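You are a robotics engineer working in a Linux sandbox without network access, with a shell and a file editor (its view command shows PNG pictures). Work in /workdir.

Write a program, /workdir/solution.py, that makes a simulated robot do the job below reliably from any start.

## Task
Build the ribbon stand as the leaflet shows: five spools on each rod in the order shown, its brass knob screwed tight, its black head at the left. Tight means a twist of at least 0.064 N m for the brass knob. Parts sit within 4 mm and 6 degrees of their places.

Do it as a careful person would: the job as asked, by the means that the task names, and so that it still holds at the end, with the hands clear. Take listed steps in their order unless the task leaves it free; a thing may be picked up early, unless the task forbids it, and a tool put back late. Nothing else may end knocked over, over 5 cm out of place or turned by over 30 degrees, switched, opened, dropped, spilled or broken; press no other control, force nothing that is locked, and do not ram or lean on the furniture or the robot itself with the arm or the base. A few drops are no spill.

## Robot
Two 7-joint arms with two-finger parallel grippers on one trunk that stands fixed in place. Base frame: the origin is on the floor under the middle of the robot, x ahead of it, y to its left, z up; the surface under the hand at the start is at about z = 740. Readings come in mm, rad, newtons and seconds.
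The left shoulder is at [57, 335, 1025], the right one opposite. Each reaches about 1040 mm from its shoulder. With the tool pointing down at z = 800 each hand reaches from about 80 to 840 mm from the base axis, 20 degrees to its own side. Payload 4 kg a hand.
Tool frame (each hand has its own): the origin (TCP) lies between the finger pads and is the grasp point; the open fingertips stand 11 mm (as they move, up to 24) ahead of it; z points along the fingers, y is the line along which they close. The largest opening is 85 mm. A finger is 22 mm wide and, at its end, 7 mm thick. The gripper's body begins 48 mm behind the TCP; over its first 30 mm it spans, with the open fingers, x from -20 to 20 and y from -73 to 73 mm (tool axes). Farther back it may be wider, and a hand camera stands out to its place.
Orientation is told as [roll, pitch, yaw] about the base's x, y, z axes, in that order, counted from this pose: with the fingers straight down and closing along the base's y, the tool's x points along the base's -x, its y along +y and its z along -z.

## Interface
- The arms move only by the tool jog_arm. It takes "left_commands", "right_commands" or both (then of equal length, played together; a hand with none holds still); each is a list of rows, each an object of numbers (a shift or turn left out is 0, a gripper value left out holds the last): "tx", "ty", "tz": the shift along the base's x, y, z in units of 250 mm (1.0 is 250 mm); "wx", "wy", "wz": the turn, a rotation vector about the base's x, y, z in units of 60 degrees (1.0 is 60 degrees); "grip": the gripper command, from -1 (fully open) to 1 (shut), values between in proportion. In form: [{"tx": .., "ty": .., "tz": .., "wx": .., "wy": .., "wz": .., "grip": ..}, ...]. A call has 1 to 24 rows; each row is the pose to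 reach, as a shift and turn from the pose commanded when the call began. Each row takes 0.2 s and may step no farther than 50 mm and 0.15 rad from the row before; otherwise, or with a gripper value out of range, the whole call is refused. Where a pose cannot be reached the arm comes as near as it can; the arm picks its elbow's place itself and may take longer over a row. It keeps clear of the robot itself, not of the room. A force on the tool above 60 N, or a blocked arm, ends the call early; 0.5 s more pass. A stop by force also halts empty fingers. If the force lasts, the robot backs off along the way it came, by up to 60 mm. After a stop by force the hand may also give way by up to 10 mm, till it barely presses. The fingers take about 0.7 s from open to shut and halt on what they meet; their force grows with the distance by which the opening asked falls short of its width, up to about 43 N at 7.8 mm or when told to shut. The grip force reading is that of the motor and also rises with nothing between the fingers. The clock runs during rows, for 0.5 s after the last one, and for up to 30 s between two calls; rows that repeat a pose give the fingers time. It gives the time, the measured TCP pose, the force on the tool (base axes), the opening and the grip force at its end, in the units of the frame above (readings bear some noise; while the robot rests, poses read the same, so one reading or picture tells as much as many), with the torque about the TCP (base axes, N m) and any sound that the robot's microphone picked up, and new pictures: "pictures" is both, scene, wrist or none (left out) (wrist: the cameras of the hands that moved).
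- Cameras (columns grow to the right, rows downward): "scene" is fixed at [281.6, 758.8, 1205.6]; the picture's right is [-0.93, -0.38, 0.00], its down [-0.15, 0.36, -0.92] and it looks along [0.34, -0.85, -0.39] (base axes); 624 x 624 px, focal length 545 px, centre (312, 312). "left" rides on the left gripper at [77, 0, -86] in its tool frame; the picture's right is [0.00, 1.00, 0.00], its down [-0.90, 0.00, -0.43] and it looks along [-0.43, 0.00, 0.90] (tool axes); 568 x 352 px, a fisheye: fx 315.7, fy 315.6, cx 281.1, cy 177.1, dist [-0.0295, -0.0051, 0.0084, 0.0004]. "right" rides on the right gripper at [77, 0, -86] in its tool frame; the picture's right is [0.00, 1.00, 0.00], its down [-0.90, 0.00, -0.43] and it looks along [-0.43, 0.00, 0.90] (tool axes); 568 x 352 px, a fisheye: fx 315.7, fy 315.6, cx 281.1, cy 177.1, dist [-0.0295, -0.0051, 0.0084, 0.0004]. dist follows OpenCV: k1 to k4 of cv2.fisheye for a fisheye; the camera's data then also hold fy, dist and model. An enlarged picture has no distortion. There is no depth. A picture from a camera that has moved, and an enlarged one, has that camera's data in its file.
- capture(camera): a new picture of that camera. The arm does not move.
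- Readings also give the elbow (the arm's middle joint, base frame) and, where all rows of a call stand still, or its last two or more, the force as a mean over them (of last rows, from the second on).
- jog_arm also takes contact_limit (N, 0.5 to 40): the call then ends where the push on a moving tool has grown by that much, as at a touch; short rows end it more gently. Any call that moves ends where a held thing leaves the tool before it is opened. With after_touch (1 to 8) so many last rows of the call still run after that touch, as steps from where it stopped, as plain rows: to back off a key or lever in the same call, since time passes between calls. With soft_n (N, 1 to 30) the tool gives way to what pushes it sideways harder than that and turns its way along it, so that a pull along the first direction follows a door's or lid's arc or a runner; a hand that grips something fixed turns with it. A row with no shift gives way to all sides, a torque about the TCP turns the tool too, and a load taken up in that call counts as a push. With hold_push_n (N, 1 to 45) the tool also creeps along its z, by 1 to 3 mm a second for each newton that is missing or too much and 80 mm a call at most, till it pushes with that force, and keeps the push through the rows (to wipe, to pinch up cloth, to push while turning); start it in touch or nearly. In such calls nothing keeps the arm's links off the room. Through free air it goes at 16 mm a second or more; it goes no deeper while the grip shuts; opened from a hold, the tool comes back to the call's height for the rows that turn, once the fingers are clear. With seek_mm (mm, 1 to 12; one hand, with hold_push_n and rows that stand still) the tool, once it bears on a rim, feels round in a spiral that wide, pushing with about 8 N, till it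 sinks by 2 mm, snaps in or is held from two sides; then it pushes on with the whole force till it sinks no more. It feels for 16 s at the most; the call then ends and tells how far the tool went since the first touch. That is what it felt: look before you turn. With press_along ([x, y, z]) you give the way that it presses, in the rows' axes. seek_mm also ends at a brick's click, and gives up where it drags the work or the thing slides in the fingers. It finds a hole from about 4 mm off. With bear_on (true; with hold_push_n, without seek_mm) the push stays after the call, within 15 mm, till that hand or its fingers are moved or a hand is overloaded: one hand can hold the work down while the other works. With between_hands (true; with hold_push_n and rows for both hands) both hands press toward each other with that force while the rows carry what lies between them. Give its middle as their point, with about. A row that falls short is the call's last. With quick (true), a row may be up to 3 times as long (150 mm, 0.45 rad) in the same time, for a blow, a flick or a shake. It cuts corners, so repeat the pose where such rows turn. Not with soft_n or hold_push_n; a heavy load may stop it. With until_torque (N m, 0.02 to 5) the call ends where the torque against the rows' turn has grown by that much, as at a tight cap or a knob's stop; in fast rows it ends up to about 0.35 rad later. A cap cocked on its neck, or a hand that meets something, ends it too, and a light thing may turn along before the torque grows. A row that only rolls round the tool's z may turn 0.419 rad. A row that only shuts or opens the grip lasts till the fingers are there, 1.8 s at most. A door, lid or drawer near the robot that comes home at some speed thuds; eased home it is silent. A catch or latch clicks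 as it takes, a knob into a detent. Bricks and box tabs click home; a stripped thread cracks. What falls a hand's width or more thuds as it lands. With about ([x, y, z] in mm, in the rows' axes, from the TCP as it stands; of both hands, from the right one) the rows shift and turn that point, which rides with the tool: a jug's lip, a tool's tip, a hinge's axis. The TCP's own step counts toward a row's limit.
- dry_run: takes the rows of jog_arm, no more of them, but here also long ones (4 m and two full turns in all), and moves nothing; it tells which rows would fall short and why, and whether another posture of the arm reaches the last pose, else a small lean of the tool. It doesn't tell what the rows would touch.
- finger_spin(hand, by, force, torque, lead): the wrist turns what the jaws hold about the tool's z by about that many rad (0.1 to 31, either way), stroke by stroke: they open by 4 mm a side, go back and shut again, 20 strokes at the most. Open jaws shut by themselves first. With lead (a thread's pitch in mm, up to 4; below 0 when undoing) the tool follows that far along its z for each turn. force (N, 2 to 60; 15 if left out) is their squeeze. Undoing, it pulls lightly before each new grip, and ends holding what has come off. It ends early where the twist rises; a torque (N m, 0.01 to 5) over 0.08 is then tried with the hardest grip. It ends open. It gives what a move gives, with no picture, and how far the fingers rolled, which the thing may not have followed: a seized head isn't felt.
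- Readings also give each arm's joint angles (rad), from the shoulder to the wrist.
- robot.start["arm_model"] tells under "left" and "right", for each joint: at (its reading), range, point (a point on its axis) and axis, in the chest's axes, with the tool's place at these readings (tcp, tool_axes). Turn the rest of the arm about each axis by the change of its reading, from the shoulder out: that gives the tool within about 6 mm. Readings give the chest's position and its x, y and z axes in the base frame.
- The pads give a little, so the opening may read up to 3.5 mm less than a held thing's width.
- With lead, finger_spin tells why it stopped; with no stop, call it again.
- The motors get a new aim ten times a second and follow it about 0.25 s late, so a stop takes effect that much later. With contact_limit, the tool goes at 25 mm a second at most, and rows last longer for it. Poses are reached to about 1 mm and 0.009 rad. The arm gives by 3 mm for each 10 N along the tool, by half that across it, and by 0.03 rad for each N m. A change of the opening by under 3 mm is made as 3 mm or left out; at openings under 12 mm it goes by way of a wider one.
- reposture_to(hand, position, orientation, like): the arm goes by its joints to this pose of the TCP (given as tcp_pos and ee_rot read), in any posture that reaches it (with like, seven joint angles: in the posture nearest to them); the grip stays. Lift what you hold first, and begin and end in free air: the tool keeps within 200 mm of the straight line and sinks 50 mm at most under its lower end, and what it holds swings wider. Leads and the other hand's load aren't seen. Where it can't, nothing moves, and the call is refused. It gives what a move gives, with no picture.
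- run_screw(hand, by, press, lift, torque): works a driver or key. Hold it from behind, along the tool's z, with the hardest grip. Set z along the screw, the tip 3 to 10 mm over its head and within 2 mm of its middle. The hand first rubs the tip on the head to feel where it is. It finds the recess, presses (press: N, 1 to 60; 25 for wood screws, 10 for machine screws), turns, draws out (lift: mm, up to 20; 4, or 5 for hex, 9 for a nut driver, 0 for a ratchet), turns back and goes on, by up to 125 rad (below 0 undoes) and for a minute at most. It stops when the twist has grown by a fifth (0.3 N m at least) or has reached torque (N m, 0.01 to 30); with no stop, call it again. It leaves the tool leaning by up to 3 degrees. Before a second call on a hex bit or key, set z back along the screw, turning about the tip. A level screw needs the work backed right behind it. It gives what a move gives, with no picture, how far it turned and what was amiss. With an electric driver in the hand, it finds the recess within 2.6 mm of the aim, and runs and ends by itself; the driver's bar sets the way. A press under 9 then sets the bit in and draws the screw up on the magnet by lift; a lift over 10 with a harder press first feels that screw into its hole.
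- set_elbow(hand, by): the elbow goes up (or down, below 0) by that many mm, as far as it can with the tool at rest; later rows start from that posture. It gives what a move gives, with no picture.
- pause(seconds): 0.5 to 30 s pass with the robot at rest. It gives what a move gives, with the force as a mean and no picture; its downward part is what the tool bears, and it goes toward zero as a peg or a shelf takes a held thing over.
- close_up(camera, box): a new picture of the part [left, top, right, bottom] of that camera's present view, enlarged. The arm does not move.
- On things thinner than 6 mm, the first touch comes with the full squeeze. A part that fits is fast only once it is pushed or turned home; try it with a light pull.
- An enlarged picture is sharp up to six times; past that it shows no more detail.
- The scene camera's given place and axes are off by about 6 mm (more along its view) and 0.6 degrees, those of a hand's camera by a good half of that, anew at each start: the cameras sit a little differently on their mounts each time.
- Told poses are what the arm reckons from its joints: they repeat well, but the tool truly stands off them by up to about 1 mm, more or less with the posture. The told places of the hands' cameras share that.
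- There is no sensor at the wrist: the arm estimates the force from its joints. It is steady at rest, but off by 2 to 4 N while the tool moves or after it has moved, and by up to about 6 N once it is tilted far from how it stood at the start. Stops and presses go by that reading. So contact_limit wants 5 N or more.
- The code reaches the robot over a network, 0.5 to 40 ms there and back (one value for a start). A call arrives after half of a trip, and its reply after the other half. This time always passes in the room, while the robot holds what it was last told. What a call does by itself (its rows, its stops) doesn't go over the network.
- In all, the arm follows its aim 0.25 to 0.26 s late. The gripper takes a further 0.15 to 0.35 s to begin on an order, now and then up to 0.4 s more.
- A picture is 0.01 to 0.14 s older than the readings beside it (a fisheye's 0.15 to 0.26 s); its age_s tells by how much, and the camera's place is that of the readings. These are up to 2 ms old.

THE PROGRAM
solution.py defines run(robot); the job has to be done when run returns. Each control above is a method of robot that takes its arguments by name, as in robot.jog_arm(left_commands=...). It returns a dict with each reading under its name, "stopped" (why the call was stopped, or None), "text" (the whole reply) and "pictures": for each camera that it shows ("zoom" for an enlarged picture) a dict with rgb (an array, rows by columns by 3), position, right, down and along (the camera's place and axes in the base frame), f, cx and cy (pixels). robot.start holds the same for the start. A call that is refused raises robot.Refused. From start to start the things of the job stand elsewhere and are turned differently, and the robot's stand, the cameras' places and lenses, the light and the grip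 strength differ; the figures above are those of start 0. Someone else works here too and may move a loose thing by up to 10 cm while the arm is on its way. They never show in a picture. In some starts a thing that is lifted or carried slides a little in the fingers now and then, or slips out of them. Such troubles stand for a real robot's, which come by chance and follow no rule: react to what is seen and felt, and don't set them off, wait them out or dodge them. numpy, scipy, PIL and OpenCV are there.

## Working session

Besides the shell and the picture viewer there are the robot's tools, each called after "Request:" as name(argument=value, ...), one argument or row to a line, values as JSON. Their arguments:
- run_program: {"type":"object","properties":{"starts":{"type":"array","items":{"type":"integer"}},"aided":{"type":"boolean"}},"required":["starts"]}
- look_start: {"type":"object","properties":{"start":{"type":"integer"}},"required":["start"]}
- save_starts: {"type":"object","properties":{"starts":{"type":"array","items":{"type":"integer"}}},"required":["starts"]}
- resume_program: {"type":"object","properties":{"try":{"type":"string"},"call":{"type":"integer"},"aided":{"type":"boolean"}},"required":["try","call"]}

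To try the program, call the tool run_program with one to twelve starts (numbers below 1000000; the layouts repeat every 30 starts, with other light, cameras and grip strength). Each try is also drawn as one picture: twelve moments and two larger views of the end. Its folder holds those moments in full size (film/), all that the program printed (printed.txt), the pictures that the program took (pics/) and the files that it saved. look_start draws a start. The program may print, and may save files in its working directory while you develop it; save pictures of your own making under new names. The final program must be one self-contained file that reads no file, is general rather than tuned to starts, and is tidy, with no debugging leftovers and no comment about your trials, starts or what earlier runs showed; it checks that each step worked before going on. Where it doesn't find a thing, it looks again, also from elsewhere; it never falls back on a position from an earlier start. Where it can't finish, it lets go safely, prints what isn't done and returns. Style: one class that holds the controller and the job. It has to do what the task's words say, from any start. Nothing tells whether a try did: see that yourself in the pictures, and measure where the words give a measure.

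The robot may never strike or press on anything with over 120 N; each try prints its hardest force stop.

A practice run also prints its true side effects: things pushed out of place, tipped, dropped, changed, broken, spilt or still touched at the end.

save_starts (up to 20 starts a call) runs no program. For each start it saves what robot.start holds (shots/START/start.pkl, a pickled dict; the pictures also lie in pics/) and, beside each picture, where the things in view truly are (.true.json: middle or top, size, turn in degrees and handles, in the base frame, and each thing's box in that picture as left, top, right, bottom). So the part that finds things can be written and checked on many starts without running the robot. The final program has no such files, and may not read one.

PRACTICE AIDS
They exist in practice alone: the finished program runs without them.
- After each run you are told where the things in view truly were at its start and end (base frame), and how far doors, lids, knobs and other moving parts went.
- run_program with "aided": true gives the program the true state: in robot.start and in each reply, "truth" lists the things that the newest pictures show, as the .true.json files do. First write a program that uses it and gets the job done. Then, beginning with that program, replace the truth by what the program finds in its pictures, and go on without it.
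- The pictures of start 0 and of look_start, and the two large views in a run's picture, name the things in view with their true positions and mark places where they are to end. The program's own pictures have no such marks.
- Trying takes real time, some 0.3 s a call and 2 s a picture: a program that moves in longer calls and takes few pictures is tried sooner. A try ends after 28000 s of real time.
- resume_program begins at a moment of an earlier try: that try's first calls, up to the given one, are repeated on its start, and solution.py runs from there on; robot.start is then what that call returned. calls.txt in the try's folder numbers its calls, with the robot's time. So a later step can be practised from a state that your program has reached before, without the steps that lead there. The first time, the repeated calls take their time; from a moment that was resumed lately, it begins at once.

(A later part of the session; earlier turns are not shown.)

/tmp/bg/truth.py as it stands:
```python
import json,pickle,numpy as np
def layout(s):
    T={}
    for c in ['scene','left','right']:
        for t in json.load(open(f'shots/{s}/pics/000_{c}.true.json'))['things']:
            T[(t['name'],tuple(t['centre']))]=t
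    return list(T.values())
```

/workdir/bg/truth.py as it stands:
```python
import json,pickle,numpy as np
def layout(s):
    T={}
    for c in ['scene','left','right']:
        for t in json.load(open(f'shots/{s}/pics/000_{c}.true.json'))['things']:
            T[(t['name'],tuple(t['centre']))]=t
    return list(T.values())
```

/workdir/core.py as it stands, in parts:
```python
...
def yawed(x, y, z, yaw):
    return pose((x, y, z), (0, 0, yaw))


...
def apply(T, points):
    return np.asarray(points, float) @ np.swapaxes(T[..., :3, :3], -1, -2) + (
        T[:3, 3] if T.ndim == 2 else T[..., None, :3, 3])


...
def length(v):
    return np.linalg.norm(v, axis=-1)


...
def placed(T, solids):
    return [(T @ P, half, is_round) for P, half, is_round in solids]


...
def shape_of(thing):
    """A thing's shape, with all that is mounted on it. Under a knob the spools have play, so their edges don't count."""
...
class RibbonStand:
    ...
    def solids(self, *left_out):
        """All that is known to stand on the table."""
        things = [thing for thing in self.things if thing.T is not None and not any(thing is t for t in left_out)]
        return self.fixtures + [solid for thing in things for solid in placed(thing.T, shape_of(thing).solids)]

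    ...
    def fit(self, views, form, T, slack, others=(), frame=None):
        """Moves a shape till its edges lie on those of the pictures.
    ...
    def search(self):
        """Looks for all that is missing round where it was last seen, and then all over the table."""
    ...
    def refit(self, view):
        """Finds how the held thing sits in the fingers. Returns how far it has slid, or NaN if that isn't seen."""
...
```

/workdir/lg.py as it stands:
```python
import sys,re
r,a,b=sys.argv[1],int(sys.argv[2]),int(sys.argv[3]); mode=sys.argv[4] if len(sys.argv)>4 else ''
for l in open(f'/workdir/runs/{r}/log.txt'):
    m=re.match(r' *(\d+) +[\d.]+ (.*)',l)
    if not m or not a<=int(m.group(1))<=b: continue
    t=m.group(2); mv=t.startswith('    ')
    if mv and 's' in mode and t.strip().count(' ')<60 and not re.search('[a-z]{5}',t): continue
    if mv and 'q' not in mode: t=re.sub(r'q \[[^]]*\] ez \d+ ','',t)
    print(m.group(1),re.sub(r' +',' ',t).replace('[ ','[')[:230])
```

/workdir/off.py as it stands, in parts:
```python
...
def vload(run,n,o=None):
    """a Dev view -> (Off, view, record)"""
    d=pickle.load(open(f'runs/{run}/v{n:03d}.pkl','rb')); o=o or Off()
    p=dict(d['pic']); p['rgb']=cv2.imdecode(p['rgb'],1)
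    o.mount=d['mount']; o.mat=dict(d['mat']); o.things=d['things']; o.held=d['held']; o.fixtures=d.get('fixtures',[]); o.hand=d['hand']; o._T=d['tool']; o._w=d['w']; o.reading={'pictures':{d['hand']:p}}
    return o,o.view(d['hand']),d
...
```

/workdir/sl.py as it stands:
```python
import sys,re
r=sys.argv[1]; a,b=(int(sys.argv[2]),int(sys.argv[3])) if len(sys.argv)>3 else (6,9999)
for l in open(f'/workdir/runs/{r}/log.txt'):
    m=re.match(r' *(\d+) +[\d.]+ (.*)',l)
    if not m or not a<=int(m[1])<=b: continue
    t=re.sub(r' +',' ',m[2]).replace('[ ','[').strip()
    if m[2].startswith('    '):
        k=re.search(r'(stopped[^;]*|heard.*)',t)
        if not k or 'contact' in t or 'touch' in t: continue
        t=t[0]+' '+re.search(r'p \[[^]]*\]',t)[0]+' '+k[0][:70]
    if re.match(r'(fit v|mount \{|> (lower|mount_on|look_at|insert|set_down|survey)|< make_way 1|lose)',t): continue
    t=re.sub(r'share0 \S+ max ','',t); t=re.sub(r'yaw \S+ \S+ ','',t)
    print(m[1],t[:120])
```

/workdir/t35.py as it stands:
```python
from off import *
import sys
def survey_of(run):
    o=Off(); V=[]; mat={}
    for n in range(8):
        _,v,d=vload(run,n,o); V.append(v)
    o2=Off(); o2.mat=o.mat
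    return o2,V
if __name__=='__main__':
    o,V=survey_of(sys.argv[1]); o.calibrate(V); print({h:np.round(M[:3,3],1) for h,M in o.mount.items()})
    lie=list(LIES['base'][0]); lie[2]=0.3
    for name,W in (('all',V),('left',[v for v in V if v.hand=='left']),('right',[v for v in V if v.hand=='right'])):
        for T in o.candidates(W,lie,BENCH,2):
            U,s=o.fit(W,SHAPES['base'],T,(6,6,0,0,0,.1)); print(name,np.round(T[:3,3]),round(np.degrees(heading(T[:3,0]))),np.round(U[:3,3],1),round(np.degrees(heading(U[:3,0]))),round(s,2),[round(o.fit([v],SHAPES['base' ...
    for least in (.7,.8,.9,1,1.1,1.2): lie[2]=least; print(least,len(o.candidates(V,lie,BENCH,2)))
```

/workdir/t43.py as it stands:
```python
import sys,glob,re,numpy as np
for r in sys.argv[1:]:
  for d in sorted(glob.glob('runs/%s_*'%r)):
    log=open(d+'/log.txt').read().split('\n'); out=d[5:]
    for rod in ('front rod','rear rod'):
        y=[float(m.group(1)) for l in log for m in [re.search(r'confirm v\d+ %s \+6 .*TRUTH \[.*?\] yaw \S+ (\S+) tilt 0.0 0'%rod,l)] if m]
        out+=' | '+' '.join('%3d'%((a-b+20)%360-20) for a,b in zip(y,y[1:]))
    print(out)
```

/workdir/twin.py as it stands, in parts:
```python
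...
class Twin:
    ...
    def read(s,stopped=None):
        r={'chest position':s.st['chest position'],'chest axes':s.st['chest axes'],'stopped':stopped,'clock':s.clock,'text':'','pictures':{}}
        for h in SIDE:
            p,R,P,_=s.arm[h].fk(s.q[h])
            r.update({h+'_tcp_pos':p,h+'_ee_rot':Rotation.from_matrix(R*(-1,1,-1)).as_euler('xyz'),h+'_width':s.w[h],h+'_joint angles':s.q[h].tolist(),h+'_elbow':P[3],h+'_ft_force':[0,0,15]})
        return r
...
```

View /workdir/runs/049_start198/film.png

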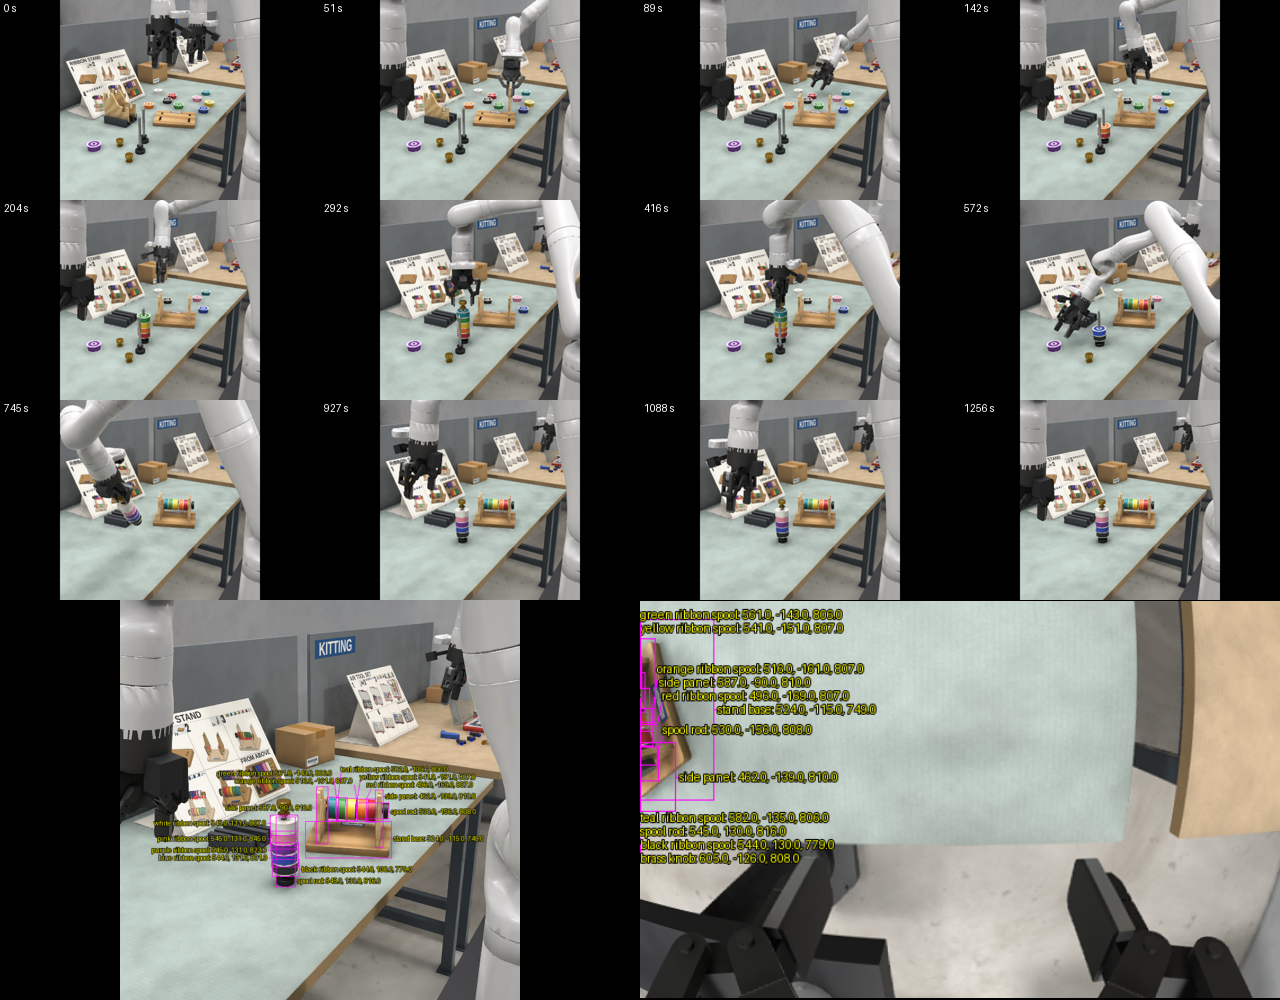

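```bash
cd /workdir && python3 lg.py 049_start198 278 300 | cut -c1-330
```

```text
278  l n12 err [0.3 -0.1 -0.3] [-2 4 0] p [466 435 1019] F [0.3, -0.7, -0.7] Tz 0.13 w 44.8 
279  l n12 err [-0.4 0.2 -0.7] [3 1 1] p [497 294 1019] F [-1.1, 0.5, -0.7] Tz 0.12 w 44.8 
280  l n11 err [0.5 0. 1. ] [0 0 3] p [505 276 813] F [-2.3, 1.5, -0.3] Tz 0.04 w 44.8 
280  confirm v65 knob +0 share0 0.91 max 0.91 [0.3 1.2 0. ] TRUTH [-100.5 403.1 -54. ] yaw -110.0 -69.0 tilt 0.0 90
281  l n5 err [-0.7 -0.1 -0.3] [1 2 -5] p [504 277 767] F [-1.2, -0.2, 0.3] Tz 0.19 w 44.8 
282  l n1 err [-0.1 0. 0.1] [0 0 0] p [504 277 767] F [-1.2, -0.1, 0.7] Tz 0.16 w 27.6 
283  l n4 err [0.5 0.1 0. ] [0 0 0] p [504 277 812] F [0.0, 1.6, -0.7] Tz -0.03 w 27.2 
284  l n12 err [0.3 -0. 0.2] [4 -1 4] p [513 243 962] F [-1.3, 1.6, -0.8] Tz 0.08 w 27.2 
285  l n12 err [-0.7 0.1 -0.4] [0 -5 -2] p [529 191 961] F [-1.5, -1.0, -0.8] Tz 0.05 w 27.2 
286  l n12 err [0.9 -0.2 0.2] [1 1 2] p [551 137 962] F [0.3, -0.3, 0.7] Tz 0.06 w 27.2 
287  l p [551 137 962] F [0.0, -0.7, 0.2] Tz 0.07 w 27.2 left hand out of reach, approached as far as the arm can: row 1
288  l n7 err [0. 0.1 -0.4] [1 3 -1] p [556 124 937] F [-1.3, 0.7, -0.1] Tz 0.16 w 27.2 
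288  refit v66 knob 10.6 share0 0.27 max 0.91 [0.2 0.2 10.6] [0 0 0] TRUTH [-49.1 249.7 106. ] yaw 114.0 -69.0 tilt 0.2 90
289  l n4 err [-0.5 0.2 0.7] [-2 -1 -1] p [555 124 949] F [-1.1, -1.2, -0.9] Tz -0.01 w 27.2 
289  refit v67 knob 0.2 share0 0.91 max 0.91 [0.1 0.1 -0.2] [0 -1 0] TRUTH [-49.5 249.5 117.9] yaw 114.0 -69.0 tilt 0.2 90
289  confirm v67 rear rod +5 share0 0.52 max 0.53 [0.4 -0.1 0. ] TRUTH [2. -0.4 0. ] yaw 0.0 98.0 tilt 0.0 0
289 > lower . 14 5
290  l n2 err [-0. -0.5 -0.3] [-5 -2 1] p [540 159 949] F [-1.0, -1.6, -0.6] Tz -0.08 w 27.2 
291  l n2 err [0.6 0.5 0.1] [5 2 -1] p [540 160 937] F [-1.0, -1.3, -0.2] Tz 0.06 w 27.2 
292  l n3 err [-0.2 -0.8 3.1] [-2 -3 -1] p [539 159 926] F [-1.3, -0.9, 1.0] Tz 0.15 w 27.2 stopped in row 3 (left hand): the force on the tool changed by as much as was asked; the commanded pose now lies on the row's line, as far alo
292 < lower 3.1
292 > wind 8
293  l n22 err [1.1 -0.1 -1.1] [-3 -3 2] p [540 159 925] F [-1.3, 0.7, 6.0] Tz 0.11 w 27.2 
294  l n1 err [-1. 0.7 -4.3] [0 1 2] p [540 159 925] F [-0.5, 0.0, 0.2] Tz 0.08 w 27.2 
294 < wind 6.0
295  l n1 err [0. 0. -0.3] [0 0 0] p [540 159 925] F [-0.6, 0.2, -0.6] Tz 0.07 w 45.2 
296  l n5 err [-0.2 0.2 0.6] [0 0 0] p [539 160 971] F [0.3, -0.7, -2.3] Tz -0.07 w 45.2 
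296  confirm v68 knob +0 share0 0.09 max 0.68 [4.4 -22.8 0. ] TRUTH [-60.6 262.9 94. ] yaw 0.0 -69.0 tilt 0.0 90
296 SETBACK the knob doesn't sit on the rear rod
296 > mount_on rear rod knob . .
296 > take knob left cost 0.78 tilt 0
297  l p [539 159 970] F [0.3, -0.5, -1.9] Tz 0.03 w 45.2 left hand out of reach, approached as far as the arm can: row 1
298  l n12 err [-0.2 0.6 0.2] [0 4 2] p [544 140 971] F [-2.1, 0.5, -0.3] Tz 0.23 w 45.2 
299  l n6 err [0.3 -0.6 -0.2] [-2 2 -3] p [545 136 960] F [-2.3, 0.5, 0.6] Tz 0.24 w 45.2 
299  confirm v69 knob +0 share0 0.79 max 0.79 [-0.7 1.1 0. ] TRUTH [-61.4 264. 94. ] yaw -80.0 -69.0 tilt 0.0 90
300  l n5 err [-0.3 -0. 0.4] [3 -5 -3] p [543 138 915] F [-3.0, -0.1, 0.9] Tz 0.33 w 45.2 
```

```bash
cd /workdir && python3 pv.py 049_start198:65,66,67,68,69,70 && cat pv.py
```

```text
import sys,pickle,cv2,numpy as np
ims=[]
for a in sys.argv[1:]:
    r,ns=a.split(':')
    for n in ns.split(','):
        d=pickle.load(open('runs/%s/v%03d.pkl'%(r,int(n)),'rb')); im=cv2.imdecode(d['pic']['rgb'],1)[...,::-1].copy()
        cv2.putText(im,'%s v%s c%d'%(r,n,d['call']),(4,16),0,.5,(0,0,255),1); ims.append(im)
if len(ims)%2: ims.append(ims[0]*0)
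cv2.imwrite('v/a.png',np.vstack([np.hstack(ims[k:k+2]) for k in range(0,len(ims),2)]))
```

View /workdir/v/a.png

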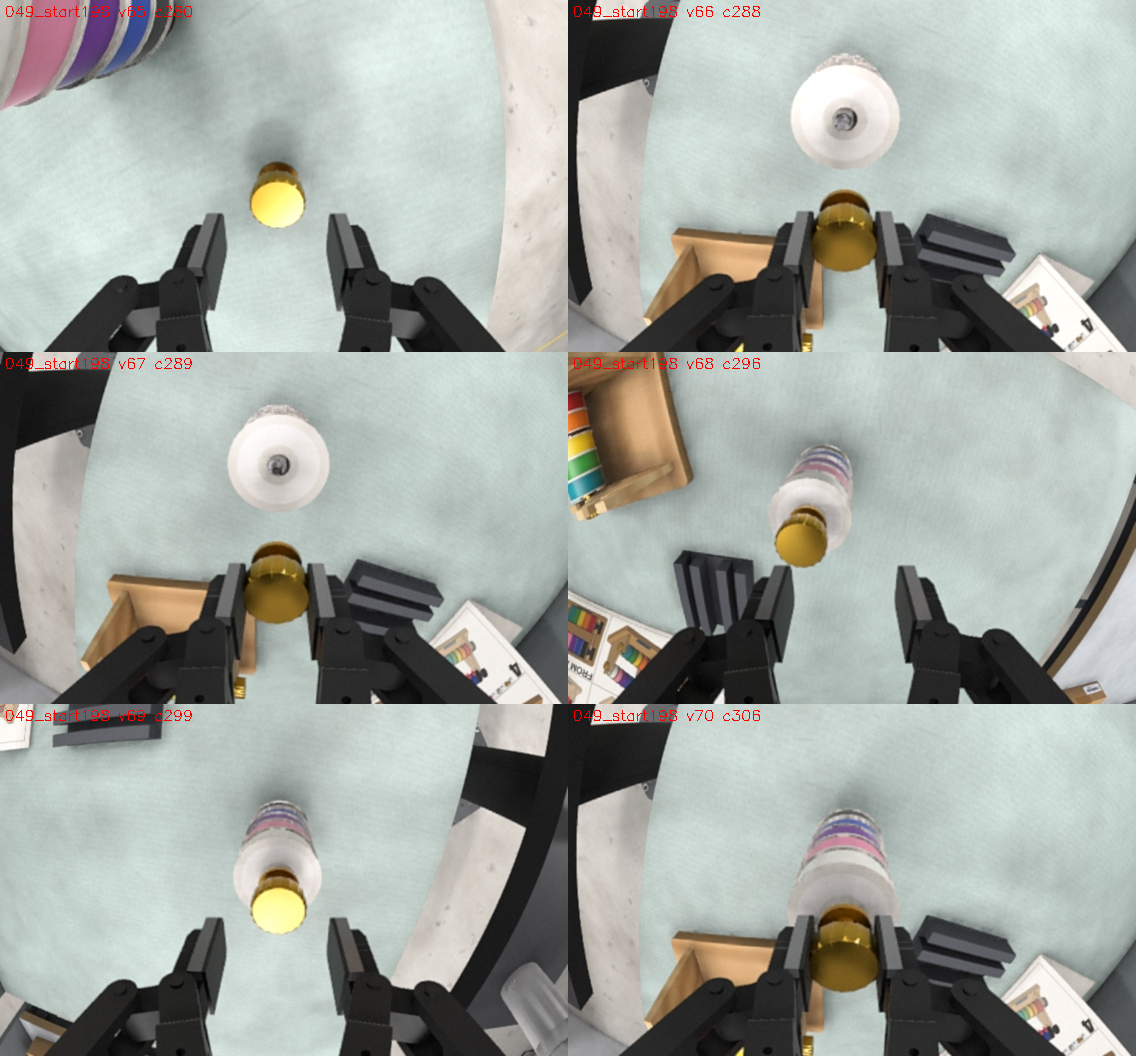

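```bash
cd /workdir && python3 sl.py 049_start192 238 256 | cut -c1-220; echo; python3 sl.py 049_start199 72 92 | cut -c1-220; echo; python3 sl.py 049_start191 66 84 | cut -c1-220; echo; python3 sl.py 049_start180 198 245 | cut -c1-220; echo;  python3 sl.py 049_start188 345 400 | cut -c1-200
```

```text
240 refit v50 black 2.1 0.95 [1.2 -0.1 -1.7] [0 3 0] TRUTH [-0.4 -1.7 1.9] tilt 0.3 5
240 confirm v50 rear rod +0 0.95 [-0.8 -2.6 0. ] TRUTH [-0.5 -0.4 0. ] tilt 0.0 0
243 r p [413 245 908] stopped in row 6 (right hand): the force on the tool changed by as muc
243 < lower 114.6
244 refit v51 black 0.0 0.98 [0. 0. -0.] [0 2 0] TRUTH [-0. -1.3 1.8] tilt 0.6 4
245 SETBACK the black spool doesn't go down the rod
246 refit v52 black 0.3 0.95 [0.2 0.2 -0.1] [0 2 0] TRUTH [0.4 -1.2 1.4] tilt 0.3 4
246 confirm v52 rear rod +0 0.93 [0.3 -0.2 0. ] TRUTH [-0.2 -0.6 0. ] tilt 0.0 0
250 < lower 0.5
252 confirm v53 black +0 0.86 [-1. 1.8 0. ] TRUTH [-0.2 -0.8 0. ] tilt 0.0 0
252 > take blue right cost 1.92 tilt 42

76 refit v23 yellow 1.1 0.95 [0.7 0. -0.8] [0 0 0] TRUTH [-1.3 0.7 0.7] tilt 0.2 0
76 confirm v23 front rod +2 0.81 [0.7 0.5 0. ] TRUTH [-0.2 1.2 0. ] tilt 0.0 0
79 r p [608 79 908] stopped in row 6 (right hand): the force on the tool changed by as muc
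79 < lower 69.7
80 refit v24 yellow 0.4 0.93 [0.3 0.2 -0.2] [0 0 0] TRUTH [-1.5 0.1 1.3] tilt 0.4 0
81 SETBACK the yellow spool doesn't go down the rod
82 refit v25 yellow 0.5 0.96 [0.1 -0.4 0. ] [0 0 0] TRUTH [-1.4 0.4 1.4] tilt 0.3 0
82 confirm v25 front rod +2 0.80 [-0.2 -1. 0. ] TRUTH [-0.3 0.2 0. ] tilt 0.0 0
85 < lower 0.2
87 confirm v26 yellow +0 0.89 [-0.8 -0. 0. ] TRUTH [-1.1 0.2 0. ] tilt 0.0 0
87 > take green right cost 1.33 tilt 42
90 confirm v27 green +0 0.91 [-0.1 -0.5 0. ] TRUTH [-0.6 -0.2 0. ] tilt 0.0 0

68 refit v21 yellow 1.7 0.96 [1.5 -0.4 -0.7] [0 1 0] TRUTH [-0.2 -0.8 1.4] tilt 0.2 0
68 confirm v21 front rod +2 0.81 [0.1 0.5 0. ] TRUTH [1.9 0.3 0. ] tilt 0.0 0
71 r p [533 240 908] stopped in row 6 (right hand): the force on the tool changed by as muc
71 < lower 70.4
72 refit v22 yellow 0.3 0.94 [-0. 0.3 -0.2] [0 0 0] TRUTH [0.1 -0.8 1.2] tilt 0.6 0
73 SETBACK the yellow spool doesn't go down the rod
74 refit v23 yellow 0.4 0.97 [-0. -0. -0.4] [0 0 0] TRUTH [0.5 -1.3 1.3] tilt 0.3 0
74 confirm v23 front rod +2 0.85 [0. -0.2 0. ] TRUTH [2. 0.1 0. ] tilt 0.0 0
77 < lower 0.4
79 confirm v24 yellow +0 0.86 [0.1 0.3 0. ] TRUTH [0. -0.6 0. ] tilt 0.0 0
79 > take green right cost 1.50 tilt 42
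83 confirm v25 green +0 0.90 [-0.4 -0.8 0. ] TRUTH [-0.4 -1.7 0. ] tilt 0.0 0

199 < lower 0.8
201 confirm v46 front rod +6 0.62 [-1.8 0.2 0. ] TRUTH [-1.6 -0.7 0.5] tilt 90.0 90
201 > choose_rod rear rod . ('black', 'blue', 'purple', 'pink', 'white')
201 > take black right cost 0.97 tilt 42
204 confirm v47 black +0 0.07
204 SETBACK the black isn't where it was
213 detect [('black', [651, -245, 740], 1.0)]
213 > take black right cost 0.86 tilt 42
214 confirm v51 black +0 0.91 [0.2 -0.4 0. ] TRUTH [-0.1 -0.4 0. ] tilt 0.0 0
218 r p [526 62 854] stopped in row 11 (right hand): the held thing left the tool
218 SETBACK the black slipped out of the fingers
226 detect [('black', [527, 39, 740], 1.0)]
226 > take black right cost 0.87 tilt 42
230 confirm v55 black +0 0.91 [0.3 -0.4 0. ] TRUTH [-0.8 -1.3 0. ] tilt 0.0 0
234 refit v56 black 1.4 0.95 [1. -0.3 -0.9] [0 1 0] TRUTH [-0.3 -0.5 1.1] tilt 0.5 0
234 confirm v56 rear rod +0 0.90 [0.2 -0.6 0. ] TRUTH [-0.7 -1. 0. ] tilt 0.0 0
238 < lower 0.2
240 confirm v57 black +0 0.92 [0.2 -0.6 0. ] TRUTH [-0.5 -0.6 0. ] tilt 0.0 0
240 > take blue right cost 1.59 tilt 42
245 confirm v58 blue +0 0.90 [0.5 0.4 0. ] TRUTH [-0.3 -0. 0. ] tilt 0.0 0

346 > wind 15
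348 < wind 13.6
350 confirm v74 rear rod +6 0.69 [-1.3 -1.2 0. ] TRUTH [0.8 -0.4 0. ] tilt 0.0 0
352 > wind 15
354 < wind 17.0
355 > knob_height rear rod .
357 confirm v75 rear rod +6 0.66 [1.3 -1. 0. ] TRUTH [1.1 -0.5 0. ] tilt 0.0 0
358 < knob_height 144.7
359 confirm v77 rear rod +6 0.62 [-0.6 -0.3 0. ] TRUTH [0.6 -0.7 0. ] tilt 0.0 0
361 confirm v78 rear rod +6 0.71 [0.1 0.7 0. ] TRUTH [0.7 -0.1 0. ] tilt 0.0 0
363 > wind 15
365 < wind 15.5
367 confirm v79 rear rod +6 0.72 [2.3 -2.5 0. ] TRUTH [1. -0.6 0. ] tilt 0.0 0
369 > wind 15
371 < wind 17.7
373 confirm v80 rear rod +6 0.81 [2.1 -1.6 0. ] TRUTH [1. -0.2 0. ] tilt 0.0 0
375 > wind 15
377 < wind 14.3
379 confirm v81 rear rod +6 0.74 [3.4 -2. 0. ] TRUTH [1.4 -1.2 0. ] tilt 0.0 0
381 > wind 15
383 < wind 15.2
384 > knob_height rear rod .
386 confirm v82 rear rod +6 0.62 [1. -0.2 0. ] TRUTH [0.4 0.6 0. ] tilt 0.0 0
387 < knob_height 144.5
387 > take rear rod left cost 0.51 tilt 70
390 confirm v84 rear rod +6 0.81 [-0. 1.5 0. ] TRUTH [0.4 2.1 0. ] tilt 0.0 0
396 refit v85 rear rod 4.4 0.79 [-3.4 0.3 2.8] [0 -4 14] TRUTH [0.2 0.6 1.8] tilt 90.5 90
398 refit v86 rear rod 0.7 0.75 [-0.1 0.7 -0.2] [0 -1 -5] TRUTH [0.4 0.1 2. ] tilt 90.0 90
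398 confirm v86 base +3 0.75 [0.7 -0.2 0. ] TRUTH [1.4 -0.6 0. ] tilt 0.0 0
```

```bash
cd /workdir && python3 lg.py 049_start192 408 428 | cut -c1-250
```

```text
408  l p [422 215 957] F [0.4, -0.3, 1.7] Tz -0.13 w 72.4 left hand out of reach, approached as far as the arm can: row 1
409  l n12 err [0.4 -0.5 0. ] [-2 -2 -3] p [424 192 903] F [-1.9, -1.1, 0.1] Tz -0.39 w 72.4 
410  l p [423 193 903] F [-1.8, -0.7, 0.7] Tz -0.37 w 72.4 left hand out of reach, approached as far as the arm can: row 1
411  l n5 err [0.1 0.1 -0.5] [0 -2 -2] p [406 206 848] F [-2.5, -0.3, 1.3] Tz -0.42 w 72.4 
411  confirm v80 rear rod +6 share0 0.83 max 0.83 [1.4 -1.4 0. ] TRUTH [1.2 -0.9 0. ] yaw 100.0 57.0 tilt 0.0 0
412  l n6 err [0.4 0. 0.7] [1 -2 4] p [399 255 831] F [-1.2, -0.1, 1.4] Tz -0.29 w 72.4 
413  l n1 err [-0.5 0.1 0.1] [0 0 2] p [399 255 831] F [-1.1, -0.3, 1.7] Tz -0.3 w 52.4 
414  l n4 err [0.1 0.2 0. ] [0 0 0] p [399 256 876] F [-2.7, -2.5, 0.2] Tz -0.63 w 52.4 
415  l n12 err [0.1 -0.4 -0.5] [-2 -1 0] p [450 189 921] F [-1.6, -0.3, 0.1] Tz -0.28 w 52.4 
416  l n12 err [-0.1 0.2 -0.6] [-4 -1 -1] p [520 87 924] F [0.0, 1.3, 0.4] Tz -0.16 w 52.4 
417  l n12 err [-1. 0.1 -0.5] [3 -1 -3] p [567 -4 925] F [-1.2, 0.4, -0.9] Tz -0.13 w 52.4 
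418  l p [568 -4 926] F [-1.3, 0.9, -0.7] Tz -0.28 w 52.4 left hand out of reach, approached as far as the arm can: row 1
419  l n8 err [-0.1 0. -0.1] [-4 1 5] p [580 -31 922] F [-0.1, 1.3, -0.2] Tz -0.06 w 52.4 
419  refit v81 rear rod 3.5 share0 0.48 max 0.73 [-3.1 -0.1 1.5] [0 0 17] TRUTH [-0.5 -0.1 0.5] yaw -67.9 114.0 tilt 90.0 90
420  l n4 err [0.1 -0.6 0.2] [4 2 -1] p [577 -33 922] F [-0.5, 2.1, -0.4] Tz -0.15 w 52.4 
420  refit v82 rear rod 0.2 share0 0.77 max 0.82 [-0. -0. -0.2] [0 0 9] TRUTH [0.3 -0.9 0.5] yaw -67.3 114.0 tilt 90.1 90
420  confirm v82 base +3 share0 0.67 max 0.69 [1. 1.4 0. ] TRUTH [1.3 1.5 0. ] yaw -157.2 -157.0 tilt 0.0 0
420 > lower . 45
421  l n1 err [-0. 0.5 -0.9] [7 2 -7] p [578 -31 922] F [-0.1, 2.0, -0.4] Tz -0.11 w 52.4 
422  l n2 err [-0. -0.3 1. ] [-3 -3 1] p [578 -32 912] F [-0.4, 0.6, 0.3] Tz 0.06 w 52.4 
423  l n10 err [0.4 0.6 -0.2] [-5 -4 -1] p [578 -31 866] F [-0.6, 0.0, 2.6] Tz -0.03 w 52.4 
423 < lower -0.0
424  l n1 err [-0.1 0. 0.1] [0 0 0] p [578 -31 866] F [-1.2, 0.2, 2.8] Tz -0.01 w 72.4 
425  l n5 err [-0.6 -0.4 -0.2] [0 0 0] p [557 -30 916] F [0.2, 2.1, 1.4] Tz -0.22 w 72.4 
425  confirm v83 rear rod +6 share0 0.69 max 0.70 [0.1 -0.1 0. ] TRUTH [-0.7 0.1 1. ] yaw -67.3 113.0 tilt 90.0 90
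425 > release
426  l n12 err [-0.1 0.1 -0.1] [-6 2 1] p [490 213 1020] F [-0.6, 0.4, 0.7] Tz -0.18 w 72.4 
427  l n12 err [-0.3 0.7 0.1] [-5 5 4] p [471 492 1020] F [-0.8, 0.9, 1.6] Tz -0.14 w 72.4 
428  l n5 err [0.4 -0.7 -0.3] [0 1 0] p [450 569 1020] F [-0.8, 1.1, 1.4] Tz -0.18 w 72.4 
428 END real 1931
```

```bash
cd /workdir && cat off.py && cat ed.py && cat t41.py | head -40
```

```text
import pickle, numpy as np, cv2, subprocess, time
subprocess.run(['python3','/workdir/build.py'])
from core import *
from truth import layout
from mont import mont
np.set_printoptions(precision=2,suppress=True,linewidth=200)
class Off(RibbonStand):
    def __init__(s):
        s._T=pose(); RibbonStand.__init__(s,SimpleNamespace(start={'chest position':[0,0,1025],'chest axes':np.eye(3)}))
    def tool(s,h): return s._T
    def opening(s,h): return s._w
    def mk(s,h,pic,tool,w=85):
        T=pose(tool[0]); T[:3,:3]=tool[1]; s._T=T; s._w=w; s.reading={'pictures':{h:pic}}
        return s.view(h)
    def load(s,f,h):
        p=pickle.load(open(f,'rb')); return s.mk(h,p,p['tool'],p['width'])
def survey(n):
    o=Off(); d=pickle.load(open(f'runs/017_start{n}/survey.pkl','rb'))
    return o,[o.mk(*v) for v in d['V']]
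def draw(o,view,items,scale=2,crop=None,blind=False):
    im=np.clip(view.rgb*170,0,255).astype(np.uint8)[...,::-1].copy()
    im=cv2.resize(im,None,fx=scale,fy=scale,interpolation=cv2.INTER_CUBIC)
    if blind:
        for c in cv2.findContours(view.blind,cv2.RETR_LIST,cv2.CHAIN_APPROX_NONE)[0]: cv2.polylines(im,[((c+.5)*scale).astype(np.int32)],True,(0,255,255),1)
    U=[]
    for form,T,*kw in items:
        m=o.visible_edges(view,SHAPES[form] if isinstance(form,str) else form,T,kw[0] if kw else ())
        for u in o.project(view,apply(T,m[:,0])):
            U.append((u+.5)*scale); cv2.circle(im,tuple(np.rint(((u+.5)*scale-.5)*16).astype(int)),16,(0,0,255),-1,cv2.LINE_AA,4)
    if crop and U:
        U=np.array(U); a=np.maximum(U.min(0)-crop,0).astype(int); b=(U.max(0)+crop).astype(int); im=im[a[1]:b[1],a[0]:b[0]]
    return im
def truthT(t):
    x,y,z=t['centre']; n=t['name']; a=np.radians(t['yaw'])
    if 'base' in n: return 'base',yawed(x,y,758,a)
    if 'panel' in n: return 'panel',yawed(x,y,762,a)
    return ('spool' if 'ribbon' in n else 'rod' if 'rod' in n else 'knob'),yawed(x,y,740,0)
def vload(run,n,o=None):
    """a Dev view -> (Off, view, record)"""
    d=pickle.load(open(f'runs/{run}/v{n:03d}.pkl','rb')); o=o or Off()
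    p=dict(d['pic']); p['rgb']=cv2.imdecode(p['rgb'],1)
    o.mount=d['mount']; o.mat=dict(d['mat']); o.things=d['things']; o.held=d['held']; o.fixtures=d.get('fixtures',[]); o.hand=d['hand']; o._T=d['tool']; o._w=d['w']; o.reading={'pictures':{d['hand']:p}}
    return o,o.view(d['hand']),d
def fload(run,n,edges): return pickle.load(open(f'runs/{run}/f{n:03d}_{edges}.pkl','rb'))
def rv(T): return Rotation.from_matrix(T[:3,:3]).as_rotvec()
def sub(f,a,b):
    f='/workdir/'+(f if '/' in f or f.endswith('.py') else 'src/'+dict(h='00_head',e='10_eyes',f='12_find',a='15_arms',p='20_plan',j='30_job')[f]+'.py')
    s=open(f).read(); assert s.count(a)==1,(f,s.count(a),a); open(f,'w').write(s.replace(a,b))
def between(f,a,b,new):
    f='/workdir/'+(f if '/' in f or f.endswith('.py') else 'src/'+dict(h='00_head',e='10_eyes',f='12_find',a='15_arms',p='20_plan',j='30_job')[f]+'.py')
    s=open(f).read(); assert s.count(a)==1,(f,s.count(a),a); i=s.index(a); k=s.index(b,i+len(a)) if b else len(s); open(f,'w').write(s[:i]+new+s[k:])
def anywhere(a,b):
    import glob
    fs=[f for f in sorted(glob.glob('/workdir/src/*.py')) if a in open(f).read()]
    assert len(fs)==1,(a,fs); sub(fs[0][9:],a,b)
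from t35 import *
run=sys.argv[1]; kind=sys.argv[2]; n=int(run.split('start')[1])
o,V=survey_of(run); o.calibrate(V); o.detect(V,.75); o.find_leaflet(V); o.detect(V)
print([t.name for t in o.missing()])
t=[t for t in o.missing() if t.kind==kind][0]
for tr in layout(n%30):
    k,T=truthT(tr)
    if k==kind:
        print('true',np.round(T[:3,3]),tr['yaw'],'sight',o.sighting(V,t,T)[1],o.fit(V,SHAPES[kind],T,(3,3,0,0,0,.03*(kind=='panel')))[1],[round(o.fit([v],SHAPES[kind],T,(1,1,0,0,0,0))[1],2) for v in V],'room',o.has_room(t,T))
lie=list(LIES[kind][0])
for least in (lie[2],lie[2]*.8,lie[2]*.6):
    lie[2]=least
    print(least,[(np.round(T[:2,3]).tolist(),round(np.degrees(heading(T[:3,0]))),round(o.sighting(V,t,T)[1],2)) for T in o.candidates(V,lie,BENCH,6)])
```

```bash
cd /workdir && cat > t44.py <<'EOF'
"""base estimate along its x in the hover view of a loaded rod, under variants"""
from off import *
import glob,re,sys,copy
R=[]
for r in ('029','035','043','049'):
  for d in sorted(glob.glob('runs/%s_*'%r)):
    log=open(d+'/log.txt').read().split('\n')
    for k,l in enumerate(log):
        m=re.search(r'confirm v(\d+) base \+(2|3)',l)
        if not m or 'rod' not in log[k-1] or 'TRUTH' not in l: continue
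        try: o,v,D=vload(d[5:],int(m.group(1)))
        except Exception as e: continue
        if not o.held or not v: continue
        base=[t for t in o.things if t.kind=='base'][0]; o.base=base
        tr=D['truth']; b=[t for t in tr if 'base' in t['name']][0]; B=yawed(*b['centre'][:2],758,np.radians(b['yaw']))
        o.refit(v); rod=o.held.thing
        c=apply(rod.T,(0,0,76)); ts=[t for t in tr if 'rod' in t['name']]
        er=(c-min(ts,key=lambda t:length(c-t['centre']))['centre'])@B[:3,0] if ts else np.nan
        parts=base.parts; out=[int(m.group(2)),er]
        for keep in (parts,[p for p in parts if p.kind=='panel'],[]):
            base.parts=keep
            others=o.solids(base)+[s for p in parts if not any(p is q for q in keep) for s in placed(base.T@p.T,shape_of(p).solids)]
            T=base.T
            for reach in (7,):
                F,sh=o.fit([v],shape_of(base),T,(reach,reach,1,0,0,0.009*reach),others)
            out+=[(F-B)[:3,3]@B[:3,0],sh]
        R.append(out); print(d[5:],m.group(1),np.array(out))
R=np.array(R); np.save('/tmp/t44.npy',R)
for n in (2,3):
    S=R[(R[:,0]==n)&(np.abs(R[:,1])<3)]; print(n,len(S),'mean',S.mean(0),'sd',S.std(0),'diff mean',[round((S[:,k]-S[:,1]).mean(),2) for k in (2,4,6)],'diff sd',[round((S[:,k]-S[:,1]).std(),2) for k in (2,4,6)])
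EOF
time python3 t44.py | tail -52
```

```text
035_start73 78 [ 3.    0.2  -0.53  0.77 -0.58  0.93 -0.46   nan]
043_start107 52 [ 2.    0.53 -0.71  0.83 -0.71  0.83 -1.08  0.96]
043_start107 89 [ 3.   -0.02 -0.14  0.58 -0.07  0.71 -0.71  0.84]
043_start130 45 [ 2.   -0.2  -0.22  0.91 -0.22  0.91 -0.16  0.88]
043_start130 78 [3.   0.22 0.14 0.8  0.12 0.82 0.52 0.85]
043_start135 45 [ 2.   -0.4  -1.09  0.92 -1.09  0.92 -1.31  0.96]
043_start135 79 [ 3.   -0.63 -1.16  0.72 -0.27  0.78 -0.23  0.93]
043_start162 54 [ 2.    0.8  -0.59  0.71 -0.59  0.71 -0.65  0.71]
043_start162 87 [ 3.    0.27 -0.72  0.83 -0.78  0.94 -0.59   nan]
043_start183 47 [ 2.   -0.09 -0.72  0.77 -0.72  0.77 -0.6   0.66]
043_start183 80 [ 3.    0.07 -0.69  0.68 -0.53  0.86  0.26  0.69]
043_start74 47 [ 2.    0.4  -0.21  0.8  -0.21  0.8  -0.46  0.88]
043_start74 80 [ 3.   -0.13 -0.21  0.81 -0.13  0.87 -0.19  0.81]
043_start76 53 [ 2.   -0.37 -0.7   0.87 -0.7   0.87 -0.63  0.91]
043_start76 87 [ 3.   -0.06 -0.56  0.83 -0.49  0.88 -0.7    nan]
043_start78 45 [ 2.   -0.48 -0.43  0.66 -0.43  0.66 -1.33  0.97]
043_start78 81 [ 3.   -0.49 -0.07  0.71  0.    0.75 -0.61  0.85]
043_start79 66 [ 2.    0.14 -0.99  0.76 -0.99  0.76 -0.09  0.83]
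043_start79 99 [ 3.    0.52 -0.17  0.73 -0.04  0.84  0.36  0.6 ]
043_start92 45 [ 2.   -0.07 -0.55  0.81 -0.55  0.81  0.13  0.78]
043_start92 78 [ 3.   -0.08 -0.44  0.77 -0.37  0.86  0.18  0.57]
043_start95 60 [ 2.   -0.11  0.02  0.76  0.02  0.76 -0.16  0.97]
043_start95 92 [ 3.   44.13 -0.58  0.6  -0.63  0.61 -0.58  0.66]
043_start95 93 [ 3.   43.36 -0.52  0.6  -0.56  0.62 -0.65  0.66]
043_start95 98 [ 3.   -0.53 -0.63  0.66 -0.79  0.67 -0.75  0.68]
043_start97 47 [ 2.    0.38 -0.93  0.85 -0.93  0.85 -0.57  0.84]
043_start97 80 [ 3.   -0.11 -0.97  0.77 -0.9   0.86 -0.2   0.56]
049_start180 45 [2.   1.42 0.65 0.84 0.65 0.84 1.3  0.79]
049_start180 87 [3.   1.1  0.74 0.64 0.84 0.82 1.48 0.62]
049_start181 49 [ 2.    0.39 -0.95  0.82 -0.95  0.82 -0.36  0.77]
049_start181 82 [ 3.   -0.   -1.07  0.77 -0.83  0.82  0.01  0.89]
049_start184 47 [ 2.   -0.67 -1.09  0.69 -1.09  0.69 -0.2   0.79]
049_start184 99 [ 3.    0.49  0.04  0.76 -0.05  0.77  0.61  0.89]
049_start185 47 [ 2.   -1.31 -0.82  0.8  -0.82  0.8  -0.97  0.93]
049_start185 80 [ 3.    0.1  -0.67  0.75 -0.69  0.84 -0.85  0.97]
049_start186 48 [ 2.   -0.32 -0.54  0.84 -0.54  0.84 -0.4   0.86]
049_start186 81 [ 3.    0.63  0.67  0.82  0.7   0.93 -0.54   nan]
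049_start188 45 [ 2.   -1.07 -0.23  0.74 -0.23  0.74 -0.08  0.7 ]
049_start188 86 [ 3.    0.23 -0.27  0.75 -0.32  0.85 -0.23   nan]
049_start189 45 [ 2.    0.17 -0.56  0.85 -0.56  0.85 -0.9   0.9 ]
049_start189 85 [ 3.   -0.39 -1.05  0.74 -0.84  0.81  0.04  0.92]
049_start191 47 [ 2.    1.09  0.28  0.82  0.28  0.82 -0.12  0.87]
049_start191 80 [3.   1.14 0.33 0.72 0.32 0.72 0.25 0.79]
049_start192 47 [ 2.    1.24 -0.26  0.82 -0.26  0.82  0.06  0.9 ]
049_start192 82 [ 3.    0.06 -1.73  0.67 -1.34  0.88 -0.26   nan]
049_start193 45 [2.   0.48 0.24 0.86 0.24 0.86 0.6  0.89]
049_start193 78 [3.   0.57 0.42 0.8  0.32 0.93 0.24  nan]
049_start198 45 [ 2.   -0.3  -0.    0.71 -0.    0.71 -0.28  0.76]
049_start199 49 [2.   0.91 0.17 0.64 0.17 0.64 0.56 0.77]
049_start199 81 [ 3.    1.11  0.67  0.67  0.28  0.82 -0.22  0.57]
2 43 mean [ 2.    0.09 -0.43  0.79 -0.43  0.79 -0.38  0.85] sd [0.   0.63 0.51 0.07 0.51 0.07 0.6  0.09] diff mean [np.float64(-0.51), np.float64(-0.51), np.float64(-0.46)] diff sd [np.float64(0.62), np.float64(0.62), np.float64(0.62)]
3 42 mean [ 3.    0.1  -0.45  0.73 -0.28  0.82 -0.12   nan] sd [0.   0.51 0.74 0.08 0.5  0.08 0.56  nan] diff mean [np.float64(-0.55), np.float64(-0.39), np.float64(-0.22)] diff sd [np.float64(0.7), np.float64(0.41), np.float64(0.55)]
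real	1m5.071s
user	1m38.523s
sys	0m0.346s
```

```bash
cd /workdir && python3 t43.py 029 035 043 | cut -c1-170; grep -h "< knob_height" runs/049_*/log.txt | awk '{print $NF}' | sort | tr '\n' ' '; echo; python3 sl.py 049_start188 286 346 | cut -c1-200
```

```text
029_start31 |   0   1   1   1   1   2   2 194 296   0 |   0   2   1   1   1   1   2 195 295   0
029_start34 |   0   2   2   3   1   2   1 192 298   0 |   0   1   1   2   1   2   1 196 297   0
029_start38 |   0   3   2   4   3   3   3 184 299   0 |   0   4   3   3   3   4   3 184 296   0
029_start41 |   0   0   1   1   1   1   1 123 298   0 |   0   2   2   2   1   2   1 195 295   0
029_start42 |   0   2   1   1   2   1   1 183 291   0 |   0   2   1   2   2   1   0  67 289   0
029_start45 |   0   0   0   3   1   1   1 191 288   0 |   0   2   2   2   2   2   2 182 292   0
029_start47 |   0   4   3   3   3   3   3 189 292   0 |   0   3   1   3   2   2   2 193 297   0
029_start48 |   0   2   3   1   3   2   3  35 289   0 |   0   2   3   2   2   2   2 187 296   0
035_start60 |   0   1   1   1   1   1   1 156 259   0 |   0   2   1   1   1   2   1 144 269   0
035_start61 |   0   2   1   3   3   2   1 195 296   0 |   0   3   2   1   3   1   2 193 298   0
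035_start63 |   0   1   1   1   2   1   2 195 293   0 |   0   1   2   0   2   1   2   1 241   0
035_start64 |   0   1   3   1   2   1   2 193 298   0 |   0   1   1   2   2   1   1 182 298   0
035_start65 |   0   3   3   4   1   5   3 173 298   0 |   0   0   2   4   2   1   2 191 298   0
035_start66 |  | 
035_start68 |   0   2   1   2   2   1   1 186 286   0   0 297 298   0 |   0   2   2   2   2   4   2   1 224   0
035_start69 |   0   2   2   1   1   0   2 198 292   0 |   0   2   1   1   3   2   1 194 297   0
035_start70 |   0   2   1   2   1   2   1 197 296   0 |   0   2   2   2   1   2   2 191 296   0
035_start71 |   0   1   1   2   1   1   1 180 292   0 |   0   2   2   2   1   2   2 193 293   0
035_start72 |   0   2   2   2   1   2   2 151 286   0 |   0   3   2   2   2   3   1 155 272   0
035_start73 |   0   2   1   2   2   1   1 178 292   0 |   0   2   2   2   1   3   2  97 290   0
043_start107 |   0   1   1   2   1   1   2 195 295   0   0 295 297 298 298   0 |   0   0   1   2   1   1   1 197 299   0
043_start130 |   0   2   3   2   2   2   2 195 296   0 |   0   3   2   1   2   1   3 193 296   0
043_start135 |   0   2   2   3   2   2   1 185 296   0 |   0   2   3   3   2   4   1 186 297   0
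043_start162 |   0   1   2   1   1   2 327   0   0 194 299   0 |   0   2   0   0   2   2   1 187 292   0
043_start183 |   0   2   1   1   1   2   1 195 294   0 |   0   1   2   2   1   1   2 194 290   0
043_start74 |   0   1   1   1   1   1   1 189 291   0 |   0   1   1   1   1   1   1 200 293   0
043_start76 |   0   2   1   1   1   1   1 191 292   0 |   0   2   1   4   2  -1   1 181 292   0
043_start78 |   0   1   1   1   1   2   1 191 296   0 |   0   2   1   1   2   1   2 194 298   0
043_start79 |   0   1   2   2   1   1   0 306   0   0 213   0   0 298 298   0 |   0   2   1   2   1   2   1 194 297   0
043_start92 |   0   2   2   2   2   2   2   4 287   0 |   0   2   2   2   2   1   2 194 296   0
043_start95 |   0   3   1   2   2   2   2 156   0   0 292 293   0 |   0   2   2   2   2   1   2 191 297   0  -3   0
043_start97 |   0   2   2   2   3   2   2 192 297   0 |   0   0   0   2   1   1   2 194 299   0
143.1 143.2 143.3 143.3 143.3 143.4 143.4 143.5 143.6 143.6 143.6 143.6 143.7 143.7 143.8 144.0 144.0 144.2 144.2 144.3 144.4 144.4 144.5 144.7 
289 confirm v62 knob +0 0.86 [-0.2 -1.1 0. ] TRUTH [-62. 368.6 -54. ] tilt 0.0 90
295 refit v63 knob 2.6 0.87 [-2.4 0.5 0.8] [0 -49 0] TRUTH [-82.2 60.5 116.9] tilt 2.8 90
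296 refit v64 knob 0.6 0.85 [0.5 0.2 0.4] [0 -1 0] TRUTH [-83.9 63.4 116.3] tilt 0.1 90
296 confirm v64 rear rod +5 0.63 [1.8 -0.1 0. ] TRUTH [0.6 -0.2 0. ] tilt 0.0 0
299 l p [500 81 920] stopped in row 3 (left hand): the force on the tool changed by as much
299 < lower 5.0
299 > wind 8
301 < wind 8.3
303 confirm v65 knob +0 0.83 [-0.3 5.2 0. ] TRUTH [-91.7 107. 94. ] tilt 0.0 90
303 > tighten rear rod
306 confirm v66 rear rod +6 0.66 [-2. 6.6 0. ] TRUTH [0.6 1.3 0. ] tilt 0.0 0
308 confirm v67 rear rod +6 0.68 [1.5 -2.3 0. ] TRUTH [2.1 -0.9 0. ] tilt 0.0 0
310 > wind 15
312 < wind 15.1
314 confirm v68 rear rod +6 0.77 [-0.7 0.8 0. ] TRUTH [1.3 -1.2 0. ] tilt 0.0 0
316 > wind 15
318 < wind 14.7
320 confirm v69 rear rod +6 0.74 [1.3 0.1 0. ] TRUTH [1.7 -1.1 0. ] tilt 0.0 0
322 > wind 15
324 < wind 14.2
326 confirm v70 rear rod +6 0.77 [1.5 0.3 0. ] TRUTH [1.1 -0.7 0. ] tilt 0.0 0
328 > wind 15
330 < wind 14.5
332 confirm v71 rear rod +6 0.72 [1.3 -0. 0. ] TRUTH [1.4 -0.8 0. ] tilt 0.0 0
334 > wind 15
336 < wind 14.5
338 confirm v72 rear rod +6 0.76 [1.1 0.1 0. ] TRUTH [1.6 -0.7 0. ] tilt 0.0 0
340 > wind 15
342 < wind 14.0
344 confirm v73 rear rod +6 0.73 [1.5 -0.5 0. ] TRUTH [1.1 -1.3 0. ] tilt 0.0 0
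346 > wind 15
```

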